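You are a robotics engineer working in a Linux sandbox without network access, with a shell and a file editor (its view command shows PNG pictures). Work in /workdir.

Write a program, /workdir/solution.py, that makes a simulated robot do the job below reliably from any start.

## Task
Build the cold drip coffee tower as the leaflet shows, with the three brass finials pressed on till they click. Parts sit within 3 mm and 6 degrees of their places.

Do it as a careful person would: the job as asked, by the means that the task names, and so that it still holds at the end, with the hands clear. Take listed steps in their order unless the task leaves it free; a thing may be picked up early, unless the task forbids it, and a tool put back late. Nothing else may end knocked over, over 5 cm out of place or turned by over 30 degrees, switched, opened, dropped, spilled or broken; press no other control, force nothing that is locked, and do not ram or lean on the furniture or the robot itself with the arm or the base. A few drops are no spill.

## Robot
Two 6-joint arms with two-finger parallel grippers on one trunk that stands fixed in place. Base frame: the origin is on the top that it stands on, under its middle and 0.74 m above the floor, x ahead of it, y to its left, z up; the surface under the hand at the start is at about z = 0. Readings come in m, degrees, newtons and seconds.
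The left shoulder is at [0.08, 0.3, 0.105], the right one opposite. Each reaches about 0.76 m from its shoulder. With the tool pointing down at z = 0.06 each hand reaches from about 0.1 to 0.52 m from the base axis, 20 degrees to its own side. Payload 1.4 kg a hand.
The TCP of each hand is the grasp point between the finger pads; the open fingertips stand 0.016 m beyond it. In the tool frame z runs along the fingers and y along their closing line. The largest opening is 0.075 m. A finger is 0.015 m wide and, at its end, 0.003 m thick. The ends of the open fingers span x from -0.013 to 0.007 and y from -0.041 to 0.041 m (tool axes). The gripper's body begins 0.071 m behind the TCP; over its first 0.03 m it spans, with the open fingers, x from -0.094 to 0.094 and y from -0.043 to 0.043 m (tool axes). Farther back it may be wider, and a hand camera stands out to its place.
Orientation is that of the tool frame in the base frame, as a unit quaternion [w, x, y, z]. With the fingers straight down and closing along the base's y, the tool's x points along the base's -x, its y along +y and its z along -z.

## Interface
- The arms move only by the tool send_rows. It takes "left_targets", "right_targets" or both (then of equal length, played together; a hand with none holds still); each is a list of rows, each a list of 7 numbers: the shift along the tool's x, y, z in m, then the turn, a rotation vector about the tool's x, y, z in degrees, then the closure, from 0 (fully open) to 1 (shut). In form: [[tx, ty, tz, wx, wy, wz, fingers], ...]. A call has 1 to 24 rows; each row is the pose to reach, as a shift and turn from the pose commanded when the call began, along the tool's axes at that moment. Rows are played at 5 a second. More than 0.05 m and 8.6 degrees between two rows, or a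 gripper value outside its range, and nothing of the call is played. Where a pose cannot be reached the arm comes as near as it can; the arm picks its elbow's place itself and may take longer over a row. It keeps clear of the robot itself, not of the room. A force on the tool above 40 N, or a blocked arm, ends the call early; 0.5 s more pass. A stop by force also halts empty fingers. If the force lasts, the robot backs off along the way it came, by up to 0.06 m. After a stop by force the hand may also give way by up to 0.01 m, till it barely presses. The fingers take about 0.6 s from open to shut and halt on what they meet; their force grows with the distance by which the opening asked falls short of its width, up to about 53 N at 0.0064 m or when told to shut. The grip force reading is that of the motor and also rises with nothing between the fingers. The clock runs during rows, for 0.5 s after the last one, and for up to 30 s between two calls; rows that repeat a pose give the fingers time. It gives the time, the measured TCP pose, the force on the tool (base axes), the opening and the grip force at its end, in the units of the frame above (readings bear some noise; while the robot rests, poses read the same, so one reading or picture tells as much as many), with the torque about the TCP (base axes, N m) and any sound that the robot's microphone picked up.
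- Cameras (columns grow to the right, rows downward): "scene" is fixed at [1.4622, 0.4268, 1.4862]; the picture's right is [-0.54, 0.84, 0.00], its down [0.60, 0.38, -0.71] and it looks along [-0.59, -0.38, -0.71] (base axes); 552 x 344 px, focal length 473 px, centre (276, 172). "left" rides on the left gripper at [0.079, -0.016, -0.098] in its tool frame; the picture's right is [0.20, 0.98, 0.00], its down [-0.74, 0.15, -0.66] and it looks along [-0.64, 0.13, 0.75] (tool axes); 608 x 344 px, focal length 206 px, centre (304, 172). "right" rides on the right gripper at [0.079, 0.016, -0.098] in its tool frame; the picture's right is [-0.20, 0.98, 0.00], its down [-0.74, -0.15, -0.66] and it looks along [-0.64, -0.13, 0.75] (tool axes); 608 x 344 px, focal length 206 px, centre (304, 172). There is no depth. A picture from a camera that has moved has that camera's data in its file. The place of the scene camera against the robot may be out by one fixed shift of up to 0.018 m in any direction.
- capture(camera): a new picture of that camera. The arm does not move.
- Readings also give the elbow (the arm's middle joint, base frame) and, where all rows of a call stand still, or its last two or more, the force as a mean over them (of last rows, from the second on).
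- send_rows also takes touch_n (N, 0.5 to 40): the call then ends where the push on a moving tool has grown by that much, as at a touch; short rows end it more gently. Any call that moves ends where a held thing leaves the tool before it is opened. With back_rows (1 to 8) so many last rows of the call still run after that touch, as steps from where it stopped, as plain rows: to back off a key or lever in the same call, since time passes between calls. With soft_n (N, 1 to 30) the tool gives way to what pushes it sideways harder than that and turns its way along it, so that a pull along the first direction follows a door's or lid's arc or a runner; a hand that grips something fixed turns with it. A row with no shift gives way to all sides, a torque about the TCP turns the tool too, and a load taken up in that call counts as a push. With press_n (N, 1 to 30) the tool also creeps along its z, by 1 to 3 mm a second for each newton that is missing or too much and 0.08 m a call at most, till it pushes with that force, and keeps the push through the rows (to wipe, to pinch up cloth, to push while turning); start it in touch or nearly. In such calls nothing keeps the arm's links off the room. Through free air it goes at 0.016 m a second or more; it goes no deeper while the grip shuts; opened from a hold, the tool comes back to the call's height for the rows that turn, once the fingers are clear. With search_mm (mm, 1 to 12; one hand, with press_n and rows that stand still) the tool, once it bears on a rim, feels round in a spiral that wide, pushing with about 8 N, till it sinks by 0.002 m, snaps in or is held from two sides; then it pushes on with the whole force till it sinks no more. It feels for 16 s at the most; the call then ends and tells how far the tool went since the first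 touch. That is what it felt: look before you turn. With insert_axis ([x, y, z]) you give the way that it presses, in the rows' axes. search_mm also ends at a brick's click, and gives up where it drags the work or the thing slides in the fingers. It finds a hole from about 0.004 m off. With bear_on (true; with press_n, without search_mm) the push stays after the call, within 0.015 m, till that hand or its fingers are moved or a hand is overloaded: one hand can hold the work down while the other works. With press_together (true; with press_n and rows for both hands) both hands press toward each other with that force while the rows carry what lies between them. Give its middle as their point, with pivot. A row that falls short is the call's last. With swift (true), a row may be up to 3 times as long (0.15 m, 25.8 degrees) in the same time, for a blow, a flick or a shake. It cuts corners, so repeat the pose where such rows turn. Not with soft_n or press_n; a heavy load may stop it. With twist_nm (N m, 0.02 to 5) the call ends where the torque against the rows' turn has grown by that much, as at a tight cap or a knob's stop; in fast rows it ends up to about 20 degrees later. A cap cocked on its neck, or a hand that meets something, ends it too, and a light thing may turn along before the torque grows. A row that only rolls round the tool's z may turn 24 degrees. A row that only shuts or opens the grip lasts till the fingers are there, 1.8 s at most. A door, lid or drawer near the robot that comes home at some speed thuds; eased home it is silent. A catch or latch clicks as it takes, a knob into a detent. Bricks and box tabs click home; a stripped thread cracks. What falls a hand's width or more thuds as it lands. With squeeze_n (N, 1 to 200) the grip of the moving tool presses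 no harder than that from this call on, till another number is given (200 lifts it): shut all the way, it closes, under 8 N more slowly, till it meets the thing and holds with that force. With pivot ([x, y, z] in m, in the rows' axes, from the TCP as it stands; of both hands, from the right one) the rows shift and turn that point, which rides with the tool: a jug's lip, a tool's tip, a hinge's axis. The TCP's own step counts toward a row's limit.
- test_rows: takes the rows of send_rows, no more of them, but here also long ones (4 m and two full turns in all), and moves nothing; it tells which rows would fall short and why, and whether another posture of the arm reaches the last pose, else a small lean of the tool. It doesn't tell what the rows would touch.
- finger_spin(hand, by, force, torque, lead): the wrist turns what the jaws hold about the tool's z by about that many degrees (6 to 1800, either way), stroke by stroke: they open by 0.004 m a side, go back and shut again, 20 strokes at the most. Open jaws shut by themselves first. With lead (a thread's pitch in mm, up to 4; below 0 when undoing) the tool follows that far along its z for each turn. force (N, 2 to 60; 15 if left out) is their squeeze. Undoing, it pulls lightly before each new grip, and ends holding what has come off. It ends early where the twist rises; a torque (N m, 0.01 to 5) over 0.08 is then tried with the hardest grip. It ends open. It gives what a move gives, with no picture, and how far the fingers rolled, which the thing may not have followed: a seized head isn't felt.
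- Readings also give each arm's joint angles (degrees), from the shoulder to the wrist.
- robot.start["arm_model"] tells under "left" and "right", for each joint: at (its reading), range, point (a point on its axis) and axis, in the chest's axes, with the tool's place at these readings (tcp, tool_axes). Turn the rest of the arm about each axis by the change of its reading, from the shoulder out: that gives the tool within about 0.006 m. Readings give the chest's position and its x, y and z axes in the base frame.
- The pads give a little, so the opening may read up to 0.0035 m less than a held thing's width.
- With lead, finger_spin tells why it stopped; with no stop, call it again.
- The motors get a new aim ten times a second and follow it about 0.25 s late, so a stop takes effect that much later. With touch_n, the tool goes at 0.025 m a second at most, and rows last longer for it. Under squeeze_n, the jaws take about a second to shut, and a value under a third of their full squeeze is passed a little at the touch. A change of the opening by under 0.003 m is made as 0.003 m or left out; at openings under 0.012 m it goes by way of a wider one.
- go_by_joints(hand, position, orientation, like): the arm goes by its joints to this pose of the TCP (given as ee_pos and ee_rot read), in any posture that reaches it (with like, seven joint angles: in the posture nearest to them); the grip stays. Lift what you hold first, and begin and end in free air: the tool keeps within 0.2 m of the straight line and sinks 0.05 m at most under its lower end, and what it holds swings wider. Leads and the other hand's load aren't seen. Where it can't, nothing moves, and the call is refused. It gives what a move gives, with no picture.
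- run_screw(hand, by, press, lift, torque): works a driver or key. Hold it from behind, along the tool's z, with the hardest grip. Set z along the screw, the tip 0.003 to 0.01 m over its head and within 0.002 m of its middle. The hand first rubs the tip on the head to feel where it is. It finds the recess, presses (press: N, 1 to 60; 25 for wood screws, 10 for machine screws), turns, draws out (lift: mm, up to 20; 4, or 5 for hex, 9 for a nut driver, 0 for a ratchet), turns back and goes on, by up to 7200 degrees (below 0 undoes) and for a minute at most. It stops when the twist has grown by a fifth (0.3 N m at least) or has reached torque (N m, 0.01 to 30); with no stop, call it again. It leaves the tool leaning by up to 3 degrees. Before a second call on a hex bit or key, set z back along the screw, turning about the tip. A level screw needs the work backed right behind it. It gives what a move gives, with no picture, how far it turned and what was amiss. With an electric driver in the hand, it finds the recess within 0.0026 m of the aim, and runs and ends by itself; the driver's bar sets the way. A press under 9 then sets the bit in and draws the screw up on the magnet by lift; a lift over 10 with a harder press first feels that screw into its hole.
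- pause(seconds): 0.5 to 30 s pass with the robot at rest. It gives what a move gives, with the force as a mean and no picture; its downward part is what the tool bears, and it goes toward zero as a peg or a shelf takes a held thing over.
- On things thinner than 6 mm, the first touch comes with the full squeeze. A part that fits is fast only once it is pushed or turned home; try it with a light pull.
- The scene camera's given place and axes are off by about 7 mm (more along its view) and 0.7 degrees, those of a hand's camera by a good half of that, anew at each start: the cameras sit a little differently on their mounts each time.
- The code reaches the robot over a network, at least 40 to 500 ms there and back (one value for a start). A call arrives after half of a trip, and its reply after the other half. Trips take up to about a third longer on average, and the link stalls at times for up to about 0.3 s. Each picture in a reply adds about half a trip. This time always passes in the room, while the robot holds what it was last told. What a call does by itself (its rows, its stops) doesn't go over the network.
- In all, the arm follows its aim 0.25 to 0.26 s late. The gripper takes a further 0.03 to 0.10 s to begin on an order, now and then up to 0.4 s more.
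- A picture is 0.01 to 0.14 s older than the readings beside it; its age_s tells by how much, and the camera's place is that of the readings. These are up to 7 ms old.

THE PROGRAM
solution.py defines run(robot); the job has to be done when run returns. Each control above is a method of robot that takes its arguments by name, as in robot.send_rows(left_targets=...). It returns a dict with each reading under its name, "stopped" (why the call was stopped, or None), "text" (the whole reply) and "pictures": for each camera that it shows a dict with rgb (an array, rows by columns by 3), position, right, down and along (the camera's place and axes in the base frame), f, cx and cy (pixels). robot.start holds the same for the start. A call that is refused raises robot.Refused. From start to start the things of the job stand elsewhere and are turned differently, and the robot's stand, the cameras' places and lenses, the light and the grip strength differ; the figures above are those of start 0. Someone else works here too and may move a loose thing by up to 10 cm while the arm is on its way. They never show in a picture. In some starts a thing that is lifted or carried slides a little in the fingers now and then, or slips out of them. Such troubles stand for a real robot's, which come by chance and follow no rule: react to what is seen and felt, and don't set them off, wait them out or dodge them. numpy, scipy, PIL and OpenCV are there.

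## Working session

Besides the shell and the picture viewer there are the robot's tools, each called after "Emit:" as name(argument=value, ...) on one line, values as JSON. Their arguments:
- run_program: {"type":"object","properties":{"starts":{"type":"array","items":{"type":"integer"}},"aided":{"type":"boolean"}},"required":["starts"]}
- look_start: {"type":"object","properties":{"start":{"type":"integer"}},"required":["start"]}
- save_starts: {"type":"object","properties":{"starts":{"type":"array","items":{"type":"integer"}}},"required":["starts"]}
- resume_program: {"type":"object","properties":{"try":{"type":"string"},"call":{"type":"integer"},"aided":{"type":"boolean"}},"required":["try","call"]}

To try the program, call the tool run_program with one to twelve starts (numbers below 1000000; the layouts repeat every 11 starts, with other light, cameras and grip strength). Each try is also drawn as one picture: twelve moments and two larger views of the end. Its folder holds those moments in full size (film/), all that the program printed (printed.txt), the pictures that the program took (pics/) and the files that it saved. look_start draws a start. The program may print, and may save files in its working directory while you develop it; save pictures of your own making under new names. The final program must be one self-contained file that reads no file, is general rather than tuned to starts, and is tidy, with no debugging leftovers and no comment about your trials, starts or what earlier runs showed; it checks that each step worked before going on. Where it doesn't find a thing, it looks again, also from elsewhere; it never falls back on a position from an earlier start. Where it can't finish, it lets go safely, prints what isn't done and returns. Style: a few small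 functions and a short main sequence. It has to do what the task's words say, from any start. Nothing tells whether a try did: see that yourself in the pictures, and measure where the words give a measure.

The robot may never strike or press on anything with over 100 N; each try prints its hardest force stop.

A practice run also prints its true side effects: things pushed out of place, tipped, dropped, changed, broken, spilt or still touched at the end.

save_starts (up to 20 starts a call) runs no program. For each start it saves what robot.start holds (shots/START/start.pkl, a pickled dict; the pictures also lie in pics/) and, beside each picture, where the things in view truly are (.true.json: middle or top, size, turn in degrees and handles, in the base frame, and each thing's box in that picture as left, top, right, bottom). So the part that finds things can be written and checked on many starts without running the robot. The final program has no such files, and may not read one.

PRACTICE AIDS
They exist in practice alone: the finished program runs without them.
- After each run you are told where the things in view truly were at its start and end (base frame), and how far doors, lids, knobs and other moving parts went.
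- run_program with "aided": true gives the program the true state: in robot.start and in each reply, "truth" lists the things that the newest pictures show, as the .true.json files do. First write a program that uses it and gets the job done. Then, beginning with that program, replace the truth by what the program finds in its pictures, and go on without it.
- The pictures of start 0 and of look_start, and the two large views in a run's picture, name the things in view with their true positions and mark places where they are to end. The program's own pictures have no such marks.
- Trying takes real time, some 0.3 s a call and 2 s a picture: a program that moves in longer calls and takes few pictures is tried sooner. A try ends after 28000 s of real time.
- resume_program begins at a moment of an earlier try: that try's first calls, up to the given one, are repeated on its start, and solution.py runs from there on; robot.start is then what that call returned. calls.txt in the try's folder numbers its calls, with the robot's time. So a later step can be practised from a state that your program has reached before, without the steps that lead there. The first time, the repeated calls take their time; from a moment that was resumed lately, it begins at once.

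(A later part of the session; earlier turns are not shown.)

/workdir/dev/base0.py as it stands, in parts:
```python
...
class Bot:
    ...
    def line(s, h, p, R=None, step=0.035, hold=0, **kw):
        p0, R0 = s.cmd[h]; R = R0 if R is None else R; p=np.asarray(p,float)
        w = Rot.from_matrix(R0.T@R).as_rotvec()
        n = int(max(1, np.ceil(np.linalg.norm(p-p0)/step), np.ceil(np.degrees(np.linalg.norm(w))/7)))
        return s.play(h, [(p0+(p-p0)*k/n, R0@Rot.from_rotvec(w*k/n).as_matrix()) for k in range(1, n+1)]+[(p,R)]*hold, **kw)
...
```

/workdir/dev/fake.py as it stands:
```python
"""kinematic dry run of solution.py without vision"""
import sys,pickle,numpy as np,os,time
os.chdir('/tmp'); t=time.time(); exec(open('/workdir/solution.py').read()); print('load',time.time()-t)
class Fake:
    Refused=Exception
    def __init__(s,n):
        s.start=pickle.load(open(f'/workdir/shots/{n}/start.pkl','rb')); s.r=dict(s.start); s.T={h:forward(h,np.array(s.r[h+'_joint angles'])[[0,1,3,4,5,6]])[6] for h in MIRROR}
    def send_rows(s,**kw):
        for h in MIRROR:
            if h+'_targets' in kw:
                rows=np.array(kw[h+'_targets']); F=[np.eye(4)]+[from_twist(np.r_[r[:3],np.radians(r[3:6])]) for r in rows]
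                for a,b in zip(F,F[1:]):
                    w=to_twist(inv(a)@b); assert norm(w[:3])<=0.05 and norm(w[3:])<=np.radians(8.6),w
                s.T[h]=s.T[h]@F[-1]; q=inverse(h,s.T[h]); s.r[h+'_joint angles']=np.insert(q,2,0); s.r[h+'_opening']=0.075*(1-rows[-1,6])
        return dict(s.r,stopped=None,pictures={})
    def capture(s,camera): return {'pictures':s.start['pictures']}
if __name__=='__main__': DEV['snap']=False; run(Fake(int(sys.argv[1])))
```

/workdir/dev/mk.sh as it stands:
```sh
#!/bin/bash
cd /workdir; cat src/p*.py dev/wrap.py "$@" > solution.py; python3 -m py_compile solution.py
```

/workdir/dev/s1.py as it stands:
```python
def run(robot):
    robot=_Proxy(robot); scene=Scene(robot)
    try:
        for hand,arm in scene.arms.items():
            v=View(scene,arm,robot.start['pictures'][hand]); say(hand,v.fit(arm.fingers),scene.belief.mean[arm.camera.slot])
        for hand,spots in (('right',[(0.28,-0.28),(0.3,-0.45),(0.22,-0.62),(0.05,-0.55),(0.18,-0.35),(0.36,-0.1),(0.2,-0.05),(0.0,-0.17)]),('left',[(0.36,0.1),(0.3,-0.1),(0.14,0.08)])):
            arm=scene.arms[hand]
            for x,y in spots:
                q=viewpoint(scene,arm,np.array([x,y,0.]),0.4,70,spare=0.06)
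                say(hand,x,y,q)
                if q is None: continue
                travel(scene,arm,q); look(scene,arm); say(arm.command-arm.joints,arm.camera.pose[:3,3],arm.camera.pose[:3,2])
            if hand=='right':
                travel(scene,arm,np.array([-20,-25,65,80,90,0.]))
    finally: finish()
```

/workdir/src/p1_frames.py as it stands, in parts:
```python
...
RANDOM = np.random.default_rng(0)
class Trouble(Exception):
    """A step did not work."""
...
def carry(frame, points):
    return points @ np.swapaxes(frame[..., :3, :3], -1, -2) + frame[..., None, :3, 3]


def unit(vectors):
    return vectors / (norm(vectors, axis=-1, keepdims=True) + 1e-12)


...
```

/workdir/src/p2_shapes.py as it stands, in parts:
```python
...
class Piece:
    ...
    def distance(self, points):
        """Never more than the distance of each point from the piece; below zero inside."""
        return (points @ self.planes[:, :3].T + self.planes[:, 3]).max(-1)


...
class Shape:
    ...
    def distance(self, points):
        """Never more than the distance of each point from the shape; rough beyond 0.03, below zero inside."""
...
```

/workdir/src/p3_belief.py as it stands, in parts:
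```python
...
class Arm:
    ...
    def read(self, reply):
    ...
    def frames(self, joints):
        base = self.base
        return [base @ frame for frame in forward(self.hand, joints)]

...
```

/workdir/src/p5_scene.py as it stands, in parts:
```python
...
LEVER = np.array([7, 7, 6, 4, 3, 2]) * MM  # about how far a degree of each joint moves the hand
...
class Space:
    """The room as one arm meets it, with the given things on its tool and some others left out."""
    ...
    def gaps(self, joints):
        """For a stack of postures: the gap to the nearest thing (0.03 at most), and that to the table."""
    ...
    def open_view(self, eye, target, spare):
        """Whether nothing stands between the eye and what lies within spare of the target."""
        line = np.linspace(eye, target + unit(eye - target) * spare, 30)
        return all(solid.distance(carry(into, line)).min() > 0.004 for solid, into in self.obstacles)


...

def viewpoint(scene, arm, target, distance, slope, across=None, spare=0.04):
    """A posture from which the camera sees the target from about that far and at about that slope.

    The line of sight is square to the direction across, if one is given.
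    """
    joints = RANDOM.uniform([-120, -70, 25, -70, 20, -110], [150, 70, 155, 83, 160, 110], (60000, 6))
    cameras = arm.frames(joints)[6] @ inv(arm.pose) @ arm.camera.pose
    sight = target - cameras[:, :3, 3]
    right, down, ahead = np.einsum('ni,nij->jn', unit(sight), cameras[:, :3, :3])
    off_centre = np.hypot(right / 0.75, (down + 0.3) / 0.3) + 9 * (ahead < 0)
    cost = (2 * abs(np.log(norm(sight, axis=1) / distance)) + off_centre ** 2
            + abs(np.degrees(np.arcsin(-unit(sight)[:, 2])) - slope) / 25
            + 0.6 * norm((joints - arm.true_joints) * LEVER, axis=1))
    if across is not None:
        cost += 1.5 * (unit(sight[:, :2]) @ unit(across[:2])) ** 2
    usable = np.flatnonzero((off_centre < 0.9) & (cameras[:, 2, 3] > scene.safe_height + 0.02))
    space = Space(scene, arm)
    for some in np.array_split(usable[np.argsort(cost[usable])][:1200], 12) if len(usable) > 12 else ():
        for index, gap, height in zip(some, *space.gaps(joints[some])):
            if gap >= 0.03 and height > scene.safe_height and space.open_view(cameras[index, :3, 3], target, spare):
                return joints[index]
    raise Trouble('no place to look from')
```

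```bash
cd /workdir && python3 - <<'E'
p='src/p5_scene.py'; s=open(p).read()
a=s.index('def viewpoint(')
s=s[:a]+'''def viewpoint(scene, arm, target, distance, slope, across=None, spare=0.04):
    """A posture from which the camera sees the target from about that far and at about that slope.

    The line of sight is square to the direction across, if one is given.
    """
    low, high = np.array([[-120, -70, 25, -70, 20, -110], [150, 70, 155, 84, 160, 110]])
    space, joints, best = Space(scene, arm), RANDOM.uniform(low, high, (20000, 6)), None
    for scatter in (15, 10, 6, 3):
        tools = arm.frames(joints)[6]
        cameras = tools @ inv(arm.pose) @ arm.camera.pose
        sight = target - cameras[:, :3, 3]
        right, down, ahead = np.einsum('ni,nij->jn', unit(sight), cameras[:, :3, :3])
        off_centre = np.hypot(right / 0.75, (down + 0.3) / 0.3) + 9 * (ahead < 0)
        sunk = scene.safe_height + 0.03 - np.minimum(tools[:, 2, 3], cameras[:, 2, 3])
        cost = (2 * abs(np.log(norm(sight, axis=1) / distance)) + off_centre ** 2 + 30 * np.maximum(sunk, 0)
                + abs(np.degrees(np.arcsin(-unit(sight)[:, 2])) - slope) / 25
                + 0.6 * norm((joints - arm.true_joints) * LEVER, axis=1))
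        if across is not None:
            cost += 1.5 * (unit(sight[:, :2]) @ unit(across[:2])) ** 2
        order = np.argsort(cost)[:200]
        gap, height = space.gaps(joints[order])
        order = order[gap >= 0.03]
        seeing = (index for index in order[(height[gap >= 0.03] > scene.safe_height) & (off_centre[order] < 0.9)]
                  if space.open_view(cameras[index, :3, 3], target, spare))
        seeing = list(itertools.islice(seeing, 12))
        best = joints[seeing[0]] if seeing else best
        seeds = joints[seeing if len(seeing) == 12 or not len(order) else np.r_[seeing, order].astype(int)]
        seeds = seeds if len(seeds) else joints
        joints = np.clip(np.r_[seeds[:12], RANDOM.choice(seeds, 4000) + RANDOM.normal(0, scatter, (4000, 6))], low, high)
    if best is None:
        raise Trouble('no place to look from')
    return best


'''
s=s.replace('''        return all(solid.distance(carry(into, line)).min() > 0.004 for solid, into in self.obstacles)''','''        near = (norm(line[:, None] - self.balls[:, :3], axis=2) < self.balls[:, 3]).any(0)
        return all(solid.distance(carry(into, line)).min() > 0.004
                   for solid, into in itertools.compress(self.obstacles, near))''')
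open(p,'w').write(s)
E
dev/mk.sh dev/s1.py; python3 dev/fake.py 0 | cut -c1-150
```

```text
load 0.36168527603149414
[0 0s 0r] right 0.9274193548387096 [-0.002  -0.0019  0.004  -0.001  -0.001  -0.0014]
[0 0s 0r] left 0.9180327868852459 [-0.0036 -0.0017  0.0041  0.0056 -0.0013 -0.0034]
[0 0s 0r] right 0.28 -0.28 [  1.8915 -27.1064  88.6356  84.      86.6676  80.5689]
[2 0s 0r] [-0. -0.  0. -0. -0. -0.] [ 0.2169 -0.1655  0.3957] [ 0.4462 -0.5975 -0.6662]
[2 0s 0r] right 0.3 -0.45 [-26.446  -31.2388  93.3578  81.8393  96.1947 110.    ]
[4 0s 0r] [-0. -0.  0.  0. -0. -0.] [ 0.2969 -0.2972  0.4078] [-0.1709 -0.627  -0.76  ]
[4 0s 0r] right 0.22 -0.62 [-57.6575  -8.4284  75.6314  80.4755  99.7242 108.8705]
[6 0s 0r] [ 0. -0.  0. -0.  0.  0.] [ 0.3194 -0.5104  0.4107] [-0.5449 -0.4205 -0.7255]
[6 0s 1r] right 0.05 -0.55 [-84.9877 -22.0594  85.9495  84.     101.5112 102.7635]
[8 0s 1r] [ 0.  0.  0. -0.  0.  0.] [ 0.19   -0.5252  0.395 ] [-0.7254 -0.1627 -0.6689]
[8 0s 1r] right 0.18 -0.35 [-25.2039 -36.4438  92.6063  84.     100.5625 -76.2228]
[11 0s 1r] [ 0. -0.  0.  0.  0.  0.] [ 0.0783 -0.4475  0.3848] [ 0.8784  0.0788 -0.4714]
[11 0s 1r] right 0.36 -0.1 [  38.3746  -12.0546   80.9812   84.       95.7529 -110.    ]
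[13 0s 1r] [ 0. -0.  0. -0.  0.  0.] [ 0.3461 -0.2421  0.4066] [-0.1305  0.6258 -0.769 ]
[13 0s 1r] right 0.2 -0.05 [  59.8551  -16.5767   83.6626   83.7031   92.9366 -102.5508]
[15 0s 1r] [ 0.  0. -0.  0.  0.  0.] [ 0.2892 -0.1716  0.398 ] [-0.3459  0.6345 -0.6912]
[15 0s 1r] right 0.0 -0.17 [122.4008 -33.3987  90.4633  84.      93.9265  75.1078]
[18 0s 1r] [ 0.  0. -0.  0.  0. -0.] [-0.1027 -0.2583  0.381 ] [ 0.343   0.7778 -0.5266]
[19 0s 1r] left 0.36 0.1 [11.4015 -2.8975 74.2224 84.     57.6066 45.3335]
[21 0s 1r] [ 0.  0. -0. -0. -0.  0.] [0.219  0.1454 0.4031] [ 0.7126 -0.0792 -0.6971]
[21 0s 1r] left 0.3 -0.1 [36.1647  9.4801 63.2504 84.     58.4149 69.3976]
[23 0s 1r] [ 0.  0. -0.  0. -0.  0.] [0.2084 0.0221 0.4239] [ 0.4828 -0.1549 -0.8619]
[23 0s 1r] left 0.14 0.08 [ 56.5939 -34.1661  92.0137  84.      79.2682  73.2261]
[25 0s 1r] [ 0.  0. -0.  0.  0.  0.] [0.0083 0.1397 0.4009] [ 0.739  -0.2049 -0.6418]
```

Emit:
run_program(starts=[0,1,2,3,4,5,6,7,8,9,10], aided=true)

```text
start 0: the program ran to its end; ended at 44 s after 23 calls; force stops 0; side effects: none; picture: runs/009_start0/film.png
truly, at the start (base frame, m): tower base middle [0.26, -0.222, 0.012], turned 88.0 degrees; drip dish middle [0.482, -0.194, 0.008], turned 124.0 degrees; small carafe middle [0.336, -0.058, 0.044], turned 60.0 degrees; white funnel middle [0.221, -0.066, 0.012], turned 111.0 degrees; pale post middle [0.345, -0.621, 0.091], turned 77.0 degrees; dark post middle [0.334, -0.67, 0.091], turned 77.0 degrees; pale post middle [0.297, -0.61, 0.091], turned 77.0 degrees; dark post middle [0.285, -0.659, 0.091], turned 77.0 degrees; pale post middle [0.248, -0.599, 0.091], turned 77.0 degrees; dark post middle [0.237, -0.647, 0.091], turned 77.0 degrees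; tower shelf middle [0.448, -0.403, 0.006], turned 79.0 degrees; tower shelf middle [0.228, -0.442, 0.006], turned 87.0 degrees; coffee cylinder middle [0.463, -0.049, 0.048], turned 75.0 degrees; steel filter middle [0.334, 0.062, 0.031], turned 105.0 degrees; red spreader middle [0.189, 0.04, 0.01], turned 107.0 degrees; water globe middle [0.433, 0.149, 0.049], turned 73.0 degrees
truly, at the end (base frame, m): tower base middle [0.26, -0.222, 0.012], turned 88.0 degrees; drip dish middle [0.482, -0.194, 0.008], turned 124.0 degrees; small carafe middle [0.336, -0.058, 0.044], turned 60.0 degrees; white funnel middle [0.221, -0.066, 0.012], turned 111.0 degrees; pale post middle [0.345, -0.621, 0.091], turned 77.0 degrees; dark post middle [0.334, -0.67, 0.091], turned 77.0 degrees; pale post middle [0.297, -0.61, 0.091], turned 77.0 degrees; dark post middle [0.285, -0.659, 0.091], turned 77.0 degrees; pale post middle [0.248, -0.599, 0.091], turned 77.0 degrees; dark post middle [0.237, -0.647, 0.091], turned 77.0 degrees; tower shelf middle [0.448, -0.403, 0.006], turned 79.0 degrees; tower shelf middle [0.228, -0.442, 0.006], turned 87.0 degrees; coffee cylinder middle [0.463, -0.049, 0.048], turned 75.0 degrees; steel filter middle [0.334, 0.062, 0.031], turned 105.0 degrees; red spreader middle [0.189, 0.04, 0.01], turned 107.0 degrees; water globe middle [0.433, 0.149, 0.049], turned 73.0 degrees
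[0 0s 0r] right 0.9274193548387096 [-0.002  -0.0019  0.004  -0.001  -0.001  -0.0014]
[0 0s 0r] left 0.9180327868852459 [-0.0036 -0.0017  0.0041  0.0056 -0.0013 -0.0034]
[0 0s 0r] right 0.28 -0.28 [  1.8915 -27.1064  88.6356  84.      86.6676  80.5689]
[2 5s 7r] [ 0.0915 -0.1064  0.1356  0.     -0.1324  0.1689] [ 0.2174 -0.1658  0.3956] [ 0.4464 -0.6001 -0.6638]
[2 5s 7r] right 0.3 -0.45 [-26.446  -31.2388  93.3578  81.8393  96.1947 110.    ]
[4 8s 11r] [-0.2463  0.3618 -0.3426  0.2393  0.2946  0.1004] [ 0.2957 -0.2951  0.4079] [-0.1614 -0.6278 -0.7615]
[4 8s 11r] right 0.22 -0.62 [-65.8624  -7.5613  75.0496  84.      88.0708  89.0683]
[6 11s 14r] [ 0.3369  0.5418 -0.5534  0.1024  0.2718  0.3681] [ 0.2881 -0.4863  0.4016] [-0.4564 -0.4947 -0.7396]
[6 11s 14r] right 0.05 -0.55 [-85.9106 -21.6353  86.2603  84.      97.8588 107.7595]
[8 14s 18r] [-0.3056 -0.2314  0.3562 -0.1008  0.0631  0.0648] [ 0.1896 -0.5342  0.4042] [-0.6622 -0.1245 -0.7389]
[8 14s 18r] right 0.18 -0.35 [-25.653  -31.3735  89.8868  84.      78.8491  57.2043]
[10 19s 22r] [-0.2538  0.2262 -0.1124  0.0988 -0.1512 -0.4959] [ 0.1969 -0.2252  0.3822] [ 0.4417 -0.719  -0.5366]
[10 19s 22r] right 0.36 -0.1 [-11.2759 -23.5874  96.4684  84.      52.2971  82.1816]
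[12 22s 24r] [ 0.1193  0.0177  0.2648  0.0035 -0.3032  0.0768] [ 0.2372 -0.1924  0.4295] [ 0.3367 -0.1325 -0.9322]
[12 22s 24r] right 0.2 -0.05 [ 18.3311 -32.4283  97.2841  84.      54.2368  64.5003]
[14 26s 28r] [ 0.331  -0.0297 -0.0151  0.1016 -0.2648 -0.1001] [ 0.0906 -0.1505  0.414 ] [ 0.6373  0.1206 -0.7611]
[14 26s 28r] right 0.0 -0.17 [128.4998 -30.9948  89.3933  84.     100.7512  82.16  ]
[16 30s 31r] [ 0.1003 -0.2944 -0.1072  0.1007 -0.0498 -0.14  ] [-0.1204 -0.2448  0.3785] [ 0.4056  0.7526 -0.5187]
[17 35s 33r] left 0.36 0.1 [17.0597 -4.9888 74.5018 84.     67.2592 59.1764]
[19 38s 36r] [ 0.3597 -0.3888  0.2018 -0.3    -0.1408  0.2764] [0.2203 0.1142 0.4059] [ 0.6616  0.0981 -0.7434]
[19 38s 36r] left 0.3 -0.1 [35.0751 -0.6624 77.743  76.5854 58.4303 85.3767]
[21 40s 38r] [0.1781 0.0349 0.0478 0.0793 0.0301 0.2786] [0.2104 0.0251 0.4281] [ 0.3954 -0.078  -0.9152]
[21 40s 38r] left 0.14 0.08 [ 60.1262 -28.2133  89.5903  83.0679  76.812   59.8857]
[23 44s 40r] [ 0.3266 -0.2143  0.1894 -0.1303  0.3131  0.0868] [0.0067 0.1427 0.389 ] [ 0.7141 -0.3694 -0.5946]

start 1: the program ran to its end; ended at 47 s after 23 calls; force stops 0; side effects: none; picture: runs/009_start1/film.png
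truly, at the start (base frame, m): tower base middle [0.219, -0.272, 0.012], turned 81.0 degrees; drip dish middle [0.428, -0.171, 0.008], turned 99.0 degrees; small carafe middle [0.303, -0.104, 0.044], turned 74.0 degrees; white funnel middle [0.204, -0.096, 0.012], turned 115.0 degrees; pale post middle [0.241, -0.617, 0.091], turned 99.0 degrees; dark post middle [0.249, -0.667, 0.091], turned 99.0 degrees; pale post middle [0.191, -0.625, 0.091], turned 99.0 degrees; dark post middle [0.199, -0.675, 0.091], turned 99.0 degrees; pale post middle [0.142, -0.633, 0.091], turned 99.0 degrees; dark post middle [0.15, -0.683, 0.091], turned 99.0 degrees; tower shelf middle [0.403, -0.516, 0.006], turned 101.0 degrees; tower shelf middle [0.165, -0.475, 0.006], turned 93.0 degrees; coffee cylinder middle [0.436, 0.003, 0.048], turned 103.0 degrees; steel filter middle [0.335, 0.007, 0.031], turned 76.0 degrees; red spreader middle [0.189, 0.018, 0.01], turned 89.0 degrees; water globe middle [0.397, 0.11, 0.049], turned 104.0 degrees
truly, at the end (base frame, m): tower base middle [0.219, -0.272, 0.012], turned 81.0 degrees; drip dish middle [0.428, -0.171, 0.008], turned 99.0 degrees; small carafe middle [0.303, -0.104, 0.044], turned 74.0 degrees; white funnel middle [0.204, -0.096, 0.012], turned 115.0 degrees; pale post middle [0.241, -0.617, 0.091], turned 99.0 degrees; dark post middle [0.249, -0.667, 0.091], turned 99.0 degrees; pale post middle [0.191, -0.625, 0.091], turned 99.0 degrees; dark post middle [0.199, -0.675, 0.091], turned 99.0 degrees; pale post middle [0.142, -0.633, 0.091], turned 99.0 degrees; dark post middle [0.15, -0.683, 0.091], turned 99.0 degrees; tower shelf middle [0.403, -0.516, 0.006], turned 101.0 degrees; tower shelf middle [0.165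, -0.475, 0.006], turned 93.0 degrees; coffee cylinder middle [0.436, 0.003, 0.048], turned 103.0 degrees; steel filter middle [0.335, 0.007, 0.031], turned 76.0 degrees; red spreader middle [0.189, 0.018, 0.01], turned 89.0 degrees; water globe middle [0.397, 0.11, 0.049], turned 104.0 degrees
[0 0s 0r] right 0.9435483870967742 [-0.0001 -0.0039  0.0015  0.0027 -0.0026 -0.0042]
[0 0s 0r] left 0.8916666666666667 [-0.0022 -0.001   0.0076 -0.0016 -0.001   0.0013]
[0 0s 0r] right 0.28 -0.28 [ -9.8611 -33.0752  91.3689  84.      76.9776  65.6291]
[2 4s 3r] [-0.1611 -0.2752  0.2689 -0.2    -0.2224 -0.0709] [ 0.1778 -0.1881  0.3908] [ 0.5621 -0.5618 -0.607 ]
[2 4s 3r] right 0.3 -0.45 [-29.1218 -26.1119  88.499   84.      91.6657 105.0338]
[4 8s 6r] [-0.3223  0.1869  0.      0.0956 -0.0354  0.0315] [ 0.3034 -0.3007  0.4116] [-0.1488 -0.615  -0.7743]
[4 8s 6r] right 0.22 -0.62 [-57.006   -7.8201  75.0454  84.      99.4652 110.    ]
[6 12s 9r] [-0.3076  0.58   -0.3532  0.0021  0.164   0.1993] [ 0.3175 -0.5016  0.4027] [-0.556  -0.3852 -0.7365]
[6 12s 9r] right 0.05 -0.55 [-77.5958 -18.4543  83.4579  84.     108.7024 105.907 ]
[8 14s 11r] [-0.0979 -0.2496  0.3558  0.1021  0.3029  0.2079] [ 0.209  -0.5371  0.3867] [-0.7703 -0.1879 -0.6094]
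[8 14s 11r] right 0.18 -0.35 [-16.8912 -34.0167  91.5124  84.      98.6312  89.1699]
[10 19s 14r] [-0.5911  0.0829  0.0132 -0.0988 -0.768  -0.8286] [ 0.246  -0.2374  0.3864] [ 0.0689 -0.8109 -0.5811]
[10 19s 14r] right 0.36 -0.1 [ 17.4828 -20.7913  88.5349  84.      72.0257  88.4383]
[12 22s 16r] [-0.1225 -0.2894  0.5337 -0.102  -0.2791 -0.3668] [ 0.2025 -0.1121  0.4159] [ 0.4324 -0.2695 -0.8604]
[12 22s 16r] right 0.2 -0.05 [ 28.5277 -31.6564  95.7143  84.      63.6032  73.6734]
[14 25s 19r] [ 0.0238  0.0362 -0.0745  0.1956 -0.0993 -0.1305] [ 0.0866 -0.131   0.4087] [ 0.6119  0.0429 -0.7897]
[14 25s 19r] right 0.0 -0.17 [ 98.8045 -34.2058  91.8523  84.      67.5959  50.3442]
[16 30s 22r] [-0.0959 -0.105   0.0513  3.7001 -0.004  -0.3558] [-0.0626 -0.2588  0.3856] [ 0.1182  0.8707 -0.4774]
[17 36s 24r] left 0.36 0.1 [ 12.758  -15.1461  84.7138  82.6608  66.1491  71.528 ]
[19 40s 27r] [ 0.058  -0.1461 -0.2862  0.2608 -0.2509  0.028 ] [0.2086 0.1257 0.4163] [ 0.5646  0.1758 -0.8064]
[19 40s 27r] left 0.3 -0.1 [23.7706  1.9061 78.351  84.     50.6116 97.0764]
[21 43s 30r] [ 0.0697 -0.0935  0.1453 -0.199  -0.39    0.2752] [0.2896 0.0557 0.4337] [ 0.0633 -0.0166 -0.9979]
[21 43s 30r] left 0.14 0.08 [ 61.9431 -27.8808  88.9091  83.4868  78.3113  67.6269]
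[23 47s 37r] [-0.1572  0.0177  0.0109 -0.0153  0.0099 -0.3723] [0.0045 0.1324 0.4008] [ 0.7057 -0.308  -0.6381]

start 2: the program ran to its end; ended at 43 s after 23 calls; force stops 0; side effects: none; picture: runs/009_start2/film.png
truly, at the start (base frame, m): tower base middle [0.298, -0.283, 0.012], turned 87.0 degrees; drip dish middle [0.414, -0.106, 0.008], turned 89.0 degrees; small carafe middle [0.306, -0.13, 0.044], turned 101.0 degrees; white funnel middle [0.128, -0.193, 0.012], turned 62.0 degrees; pale post middle [0.226, -0.615, 0.091], turned 105.0 degrees; dark post middle [0.239, -0.663, 0.091], turned 105.0 degrees; pale post middle [0.177, -0.628, 0.091], turned 105.0 degrees; dark post middle [0.19, -0.676, 0.091], turned 105.0 degrees; pale post middle [0.129, -0.641, 0.091], turned 105.0 degrees; dark post middle [0.142, -0.689, 0.091], turned 105.0 degrees; tower shelf middle [0.386, -0.496, 0.006], turned 87.0 degrees; tower shelf middle [0.208, -0.475, 0.006], turned 90.0 degrees; coffee cylinder middle [0.445, -0.005, 0.048], turned 103.0 degrees; steel filter middle [0.318, -0.013, 0.031], turned 68.0 degrees; water globe middle [0.405, 0.136, 0.049], turned 75.0 degrees; globe lid middle [0.191, 0.121, 0.009], turned 116.0 degrees
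truly, at the end (base frame, m): tower base middle [0.298, -0.283, 0.012], turned 87.0 degrees; drip dish middle [0.414, -0.106, 0.008], turned 89.0 degrees; small carafe middle [0.306, -0.13, 0.044], turned 101.0 degrees; white funnel middle [0.128, -0.193, 0.012], turned 62.0 degrees; pale post middle [0.226, -0.615, 0.091], turned 105.0 degrees; dark post middle [0.239, -0.663, 0.091], turned 105.0 degrees; pale post middle [0.177, -0.628, 0.091], turned 105.0 degrees; dark post middle [0.19, -0.676, 0.091], turned 105.0 degrees; pale post middle [0.129, -0.641, 0.091], turned 105.0 degrees; dark post middle [0.142, -0.689, 0.091], turned 105.0 degrees; tower shelf middle [0.386, -0.496, 0.006], turned 87.0 degrees; tower shelf middle [0.208, -0.475, 0.006], turned 90.0 degrees; coffee cylinder middle [0.445, -0.005, 0.048], turned 103.0 degrees; steel filter middle [0.318, -0.013, 0.031], turned 68.0 degrees; red spreader middle [0.201, 0.007, 0.01], turned 98.0 degrees; water globe middle [0.405, 0.136, 0.049], turned 75.0 degrees
[0 0s 0r] right 0.9212598425196851 [-0.0086 -0.0046 -0.0019 -0.0024  0.0021 -0.0023]
[0 0s 0r] left 0.8854961832061069 [-0.0025  0.0001 -0.0028  0.0005  0.0028  0.0014]
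[0 0s 0r] right 0.28 -0.28 [  5.1212 -27.4954  88.5751  84.      88.934   78.9611]
[2 4s 3r] [ 0.4212  0.0046 -0.0249  0.      0.034   0.2611] [ 0.2078 -0.1555  0.3829] [ 0.4852 -0.6029 -0.6334]
[2 4s 4r] right 0.3 -0.45 [-29.1381 -24.3381  89.8439  78.003   97.0551  99.969 ]
[4 8s 7r] [ 0.1643  0.1633 -0.1577  0.0044  0.2564  0.0701] [ 0.325  -0.3098  0.3913] [-0.158  -0.7069 -0.6895]
[4 8s 7r] right 0.22 -0.62 [-62.4258  -7.8192  75.5231  84.      92.1336 102.3943]
[6 11s 9r] [ 0.3763 -0.0193  0.0207 -0.0987  0.1346  0.2939] [ 0.3097 -0.5039  0.3997] [-0.5043 -0.3856 -0.7726]
[6 11s 9r] right 0.05 -0.55 [-91.1485 -26.0372  88.5818  84.      93.0351  96.2062]
[8 13s 13r] [-0.1445  0.2612 -0.4166  0.1978  0.0372 -0.0925] [ 0.188  -0.5005  0.3931] [-0.6652 -0.2166 -0.7146]
[8 13s 13r] right 0.18 -0.35 [-19.7743 -29.8631  86.7967  84.      86.5773  62.6847]
[10 18s 15r] [ 0.7256  0.0386 -0.2057  0.1001  0.577   0.2848] [ 0.2112 -0.2194  0.3774] [ 0.3977 -0.7641 -0.5079]
[10 18s 15r] right 0.36 -0.1 [ -3.0871 -18.6622  91.3342  84.      55.8121  73.1823]
[12 21s 18r] [-0.0806  0.1401  0.1339  0.103  -0.4803 -0.1133] [ 0.2239 -0.1613  0.4172] [ 0.4418 -0.1474 -0.8849]
[12 21s 18r] right 0.2 -0.05 [ 31.5593 -33.4035  95.0687  84.      68.5769  75.6557]
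[14 24s 20r] [ 0.3578 -0.1038  0.1684 -0.1005  0.3742  0.4539] [ 0.0711 -0.125   0.4046] [ 0.6485  0.0104 -0.7612]
[14 24s 20r] right 0.0 -0.17 [103.7664 -36.0067  90.2877  84.      74.5734  55.8432]
[16 28s 23r] [-0.3327  0.2936 -0.2123  0.1989 -0.5257 -0.4555] [-0.0736 -0.2777  0.3814] [ 0.193   0.8469 -0.4955]
[17 34s 25r] left 0.36 0.1 [ 21.8853 -12.5842  81.4229  84.      72.6699  79.8292]
[19 37s 28r] [-0.0147  0.0158 -0.0771  0.     -0.3301  0.0292] [0.2095 0.0899 0.4081] [ 0.5233  0.2256 -0.8217]
[19 37s 28r] left 0.3 -0.1 [29.6241 -7.2677 85.0194 75.5178 58.3949 97.6215]
[21 40s 30r] [ 0.1212  0.2363  0.2142 -0.3859 -0.4093  0.3195] [0.233  0.0429 0.4274] [ 0.282  -0.0014 -0.9594]
[21 40s 30r] left 0.14 0.08 [ 63.7188 -27.0765  89.0996  83.6011  79.5898  70.0767]
[23 43s 32r] [-0.2812 -0.0761  0.1998 -0.0004 -0.2121 -0.422 ] [0.0048 0.1197 0.3905] [ 0.6986 -0.2822 -0.6575]

start 3: the program ran to its end; ended at 57 s after 26 calls; force stops 0; side effects: none; picture: runs/009_start3/film.png
truly, at the start (base frame, m): tower base middle [0.24, -0.267, 0.012], turned 101.0 degrees; drip dish middle [0.398, -0.137, 0.008], turned 84.0 degrees; white funnel middle [0.183, -0.113, 0.012], turned 79.0 degrees; pale post middle [0.359, -0.615, 0.091], turned 86.0 degrees; dark post middle [0.356, -0.664, 0.091], turned 86.0 degrees; pale post middle [0.31, -0.611, 0.091], turned 86.0 degrees; dark post middle [0.306, -0.661, 0.091], turned 86.0 degrees; pale post middle [0.26, -0.607, 0.091], turned 86.0 degrees; dark post middle [0.256, -0.657, 0.091], turned 86.0 degrees; tower shelf middle [0.411, -0.471, 0.006], turned 96.0 degrees; tower shelf middle [0.217, -0.481, 0.006], turned 90.0 degrees; coffee cylinder middle [0.391, 0.05, 0.048],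 turned 94.0 degrees; red spreader middle [0.146, 0.017, 0.01], turned 101.0 degrees; water globe middle [0.4, 0.15, 0.049], turned 82.0 degrees; globe lid middle [0.144, 0.107, 0.009], turned 63.0 degrees; drip needle middle [0.208, -0.655, 0.065], turned 86.0 degrees
truly, at the end (base frame, m): tower base middle [0.24, -0.267, 0.012], turned 101.0 degrees; drip dish middle [0.398, -0.137, 0.008], turned 84.0 degrees; small carafe middle [0.294, -0.092, 0.044], turned 98.0 degrees; white funnel middle [0.183, -0.113, 0.012], turned 79.0 degrees; pale post middle [0.359, -0.615, 0.091], turned 86.0 degrees; dark post middle [0.356, -0.664, 0.091], turned 86.0 degrees; pale post middle [0.31, -0.611, 0.091], turned 86.0 degrees; dark post middle [0.306, -0.661, 0.091], turned 86.0 degrees; pale post middle [0.26, -0.607, 0.091], turned 86.0 degrees; dark post middle [0.256, -0.657, 0.091], turned 86.0 degrees; tower shelf middle [0.411, -0.471, 0.006], turned 96.0 degrees; tower shelf middle [0.217, -0.481, 0.006], turned 90.0 degrees; coffee cylinder middle [0.391, 0.05, 0.048], turned 94.0 degrees; steel filter middle [0.298, 0.016, 0.031], turned 107.0 degrees; red spreader middle [0.146, 0.017, 0.01], turned 101.0 degrees; water globe middle [0.4, 0.15, 0.049], turned 82.0 degrees
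[0 0s 0r] right 0.9142857142857143 [ 0.0033  0.0031 -0.0086 -0.003   0.0027  0.0018]
[0 0s 0r] left 0.9015151515151515 [ 0.0024  0.0001 -0.0021 -0.0051  0.0005  0.0047]
[0 0s 0r] right 0.28 -0.28 [  5.4063 -24.6004  88.3878  84.      94.053  -98.1663]
[2 5s 4r] [ 0.0063 -0.0004 -0.0122  0.1     0.053  -0.2663] [ 0.2543 -0.4084  0.3836] [ 0.4053  0.6402 -0.6526]
[2 5s 4r] right 0.3 -0.45 [ -12.6507  -33.8834   96.2756   84.      106.4332 -102.0201]
[4 8s 6r] [-0.4523 -0.1812  0.1732 -0.1965 -0.3677 -0.3219] [ 0.1634 -0.4617  0.3983] [ 0.5773  0.2932 -0.7621]
[4 8s 6r] right 0.22 -0.62 [ -42.5793  -26.827    96.1125   81.2647  109.9749 -110.    ]
[6 10s 9r] [ 0.0177  0.273   0.0125 -0.0355  0.1704  0.0982] [ 0.1052 -0.5226  0.4011] [ 0.5174  0.0046 -0.8557]
[6 10s 9r] right 0.05 -0.55 [-80.3606 -28.7308  92.1398  84.     105.467  -86.6584]
[8 14s 13r] [-0.1596  0.07   -0.1588  0.001  -0.1327  0.1433] [-0.0447 -0.4471  0.3856] [ 0.5068 -0.5461 -0.667 ]
[8 14s 13r] right 0.18 -0.35 [-16.4418 -29.0093  89.5719  84.      98.749  -88.6756]
[10 18s 16r] [-0.042   0.0917 -0.428   0.5992 -0.251   0.2245] [ 0.1597 -0.4623  0.3863] [ 0.7314  0.3191 -0.6027]
[10 18s 17r] right 0.36 -0.1 [ -1.935  -26.5382  95.3559  84.      60.3781  85.0846]
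[13 26s 21r] [ 0.0642  0.0631  0.0546  0.3038 -0.1225 -0.0137] [ 0.2247 -0.163   0.4158] [ 0.3775 -0.2072 -0.9025]
[13 26s 21r] right 0.2 -0.05 [ 23.8799 -30.7     94.7906  84.      57.8853  60.5417]
[15 29s 25r] [ 0.2793  0.0988 -0.1107  0.0013  0.0853 -0.0598] [ 0.0892 -0.1408  0.4019] [ 0.6758  0.1586 -0.7198]
[15 29s 25r] right 0.0 -0.17 [117.6124 -28.471   90.7882  84.     103.1588 -77.4453]
[18 39s 30r] [ 0.0129  0.1297 -0.0116  0.1995 -0.0406 -0.3451] [ 0.1253 -0.1406  0.3748] [-0.6914  0.4435 -0.5703]
[20 48s 34r] left 0.36 0.1 [ 27.3924 -14.4236  81.831   84.      81.3228  93.9057]
[22 52s 37r] [ 0.1924 -0.0236 -0.069   0.0005  0.1228  0.1057] [0.2194 0.0767 0.4092] [ 0.4559  0.3382 -0.8232]
[22 52s 37r] left 0.3 -0.1 [37.8644 -6.7005 83.2444 78.0703 62.9607 99.178 ]
[24 54s 38r] [ 0.0656  0.2022 -0.1599  0.0672 -0.0349  0.1777] [0.2039 0.0213 0.4199] [ 0.2857  0.0368 -0.9576]
[24 54s 38r] left 0.14 0.08 [ 73.7412 -32.409   91.2439  84.      95.3418  89.7566]
[26 57s 40r] [-0.1591  0.1911 -0.2581  0.1015 -0.1576 -0.343 ] [0.0027 0.1116 0.3892] [ 0.7703 -0.1034 -0.6292]

start 4: the program ran to its end; ended at 47 s after 23 calls; force stops 0; side effects: none; picture: runs/009_start4/film.png
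truly, at the start (base frame, m): tower base middle [0.253, -0.288, 0.012], turned 87.0 degrees; drip dish middle [0.451, -0.189, 0.008], turned 92.0 degrees; small carafe middle [0.277, -0.106, 0.044], turned 70.0 degrees; white funnel middle [0.159, -0.109, 0.012], turned 74.0 degrees; pale post middle [0.243, -0.641, 0.091], turned 96.0 degrees; dark post middle [0.248, -0.691, 0.091], turned 96.0 degrees; pale post middle [0.193, -0.646, 0.091], turned 96.0 degrees; dark post middle [0.198, -0.696, 0.091], turned 96.0 degrees; pale post middle [0.144, -0.651, 0.091], turned 96.0 degrees; dark post middle [0.148, -0.701, 0.091], turned 96.0 degrees; tower shelf middle [0.397, -0.514, 0.006], turned 84.0 degrees; tower shelf middle [0.19, -0.507, 0.006], turned 91.0 degrees; coffee cylinder middle [0.443, -0.058, 0.048], turned 75.0 degrees; steel filter middle [0.297, 0.019, 0.031], turned 65.0 degrees; red spreader middle [0.191, 0.018, 0.01], turned 71.0 degrees; water globe middle [0.408, 0.143, 0.049], turned 69.0 degrees
truly, at the end (base frame, m): tower base middle [0.253, -0.288, 0.012], turned 87.0 degrees; drip dish middle [0.451, -0.189, 0.008], turned 92.0 degrees; small carafe middle [0.277, -0.106, 0.044], turned 70.0 degrees; white funnel middle [0.159, -0.109, 0.012], turned 74.0 degrees; pale post middle [0.243, -0.641, 0.091], turned 96.0 degrees; dark post middle [0.248, -0.691, 0.091], turned 96.0 degrees; pale post middle [0.193, -0.646, 0.091], turned 96.0 degrees; dark post middle [0.198, -0.696, 0.091], turned 96.0 degrees; pale post middle [0.144, -0.651, 0.091], turned 96.0 degrees; dark post middle [0.148, -0.701, 0.091], turned 96.0 degrees; tower shelf middle [0.397, -0.514, 0.006], turned 84.0 degrees; tower shelf middle [0.19, -0.507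, 0.006], turned 91.0 degrees; coffee cylinder middle [0.443, -0.058, 0.048], turned 75.0 degrees; steel filter middle [0.297, 0.019, 0.031], turned 65.0 degrees; red spreader middle [0.191, 0.018, 0.01], turned 71.0 degrees; water globe middle [0.408, 0.143, 0.049], turned 69.0 degrees
[0 0s 0r] right 0.9076923076923077 [-0.0014 -0.0038 -0.0005 -0.0013 -0.001  -0.0024]
[0 0s 0r] left 0.9212598425196851 [-0.0004  0.0014  0.0011 -0.0005  0.0002  0.0031]
[0 0s 0r] right 0.28 -0.28 [ -8.7518 -31.8352  91.8978  84.      74.3144  62.4614]
[2 4s 3r] [-0.1518  0.1648 -0.2022  0.1     0.0144  0.1614] [ 0.1731 -0.1845  0.3851] [ 0.6051 -0.5006 -0.619 ]
[2 4s 3r] right 0.3 -0.45 [-33.4221 -28.1187  91.5376  82.7805  88.9068 103.5202]
[4 9s 7r] [ 0.0776 -0.0154  0.2339 -0.2185  0.3082  0.2205] [ 0.298  -0.3098  0.406 ] [-0.155  -0.5893 -0.7929]
[4 9s 7r] right 0.22 -0.62 [-69.5792 -19.0201  85.6259  84.      80.7493 105.9631]
[6 12s 9r] [-0.2777 -0.0215 -0.0736 -0.0003 -0.2493 -0.3362] [ 0.2669 -0.4771  0.4193] [-0.3766 -0.2911 -0.8795]
[6 12s 9r] right 0.05 -0.55 [-91.2967 -24.6881  85.7187  84.      93.7278  89.308 ]
[8 14s 12r] [-0.0985  0.0095  0.2199 -0.0021  0.1264 -0.1975] [ 0.1819 -0.4927  0.398 ] [-0.697  -0.2909 -0.6553]
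[8 14s 13r] right 0.18 -0.35 [-15.9145 -34.1171  91.1591  84.      96.5208  85.8351]
[10 19s 17r] [-0.5144  0.2836 -0.3407  0.1993 -0.4792 -0.4652] [ 0.2381 -0.2275  0.3845] [ 0.1418 -0.8044 -0.5769]
[10 19s 17r] right 0.36 -0.1 [ 13.5764 -30.6298  96.0579  84.      71.9444 110.    ]
[12 22s 19r] [ 0.0707 -0.1258  0.0534  0.0033 -0.3609  0.197 ] [ 0.2147 -0.1321  0.423 ] [ 0.2214 -0.2601 -0.9399]
[12 22s 19r] right 0.2 -0.05 [ 26.8283 -34.7487  96.5222  84.      66.0579  75.6559]
[14 26s 22r] [-0.4726 -0.0536  0.0202  0.2029 -0.6459 -0.5429] [ 0.0836 -0.1323  0.4056] [ 0.6353 -0.0157 -0.7721]
[14 26s 22r] right 0.0 -0.17 [120.6275 -24.8753  86.0823  84.      98.9652  81.4413]
[16 30s 25r] [ 0.3257 -0.075  -0.0182  0.0011  0.3636  0.24  ] [-0.1231 -0.2006  0.3767] [ 0.4859  0.6784 -0.5511]
[17 36s 27r] left 0.36 0.1 [ 12.0555 -10.6015  79.5032  84.      66.1026  62.0862]
[19 39s 30r] [ 0.1555 -0.3015  0.2032  0.      0.0026  0.1862] [0.2146 0.1326 0.407 ] [ 0.6372  0.1414 -0.7577]
[19 39s 30r] left 0.3 -0.1 [24.5245 -1.1743 81.3794 81.1647 51.9563 98.7953]
[21 42s 32r] [ 0.025   0.0239  0.0798  0.0622 -0.3419 -0.1038] [0.2778 0.0542 0.4278] [ 0.0968 -0.0171 -0.9952]
[21 42s 32r] left 0.14 0.08 [ 59.3535 -35.1434  93.5878  84.      80.1286  76.1085]
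[23 46s 36r] [-0.147  -0.0443 -0.2127  0.4013 -0.2726 -0.4928] [0.0064 0.1393 0.3939] [ 0.7216 -0.1988 -0.6631]

start 5: the program ran to its end; ended at 58 s after 24 calls; force stops 0; side effects: none; picture: runs/009_start5/film.png
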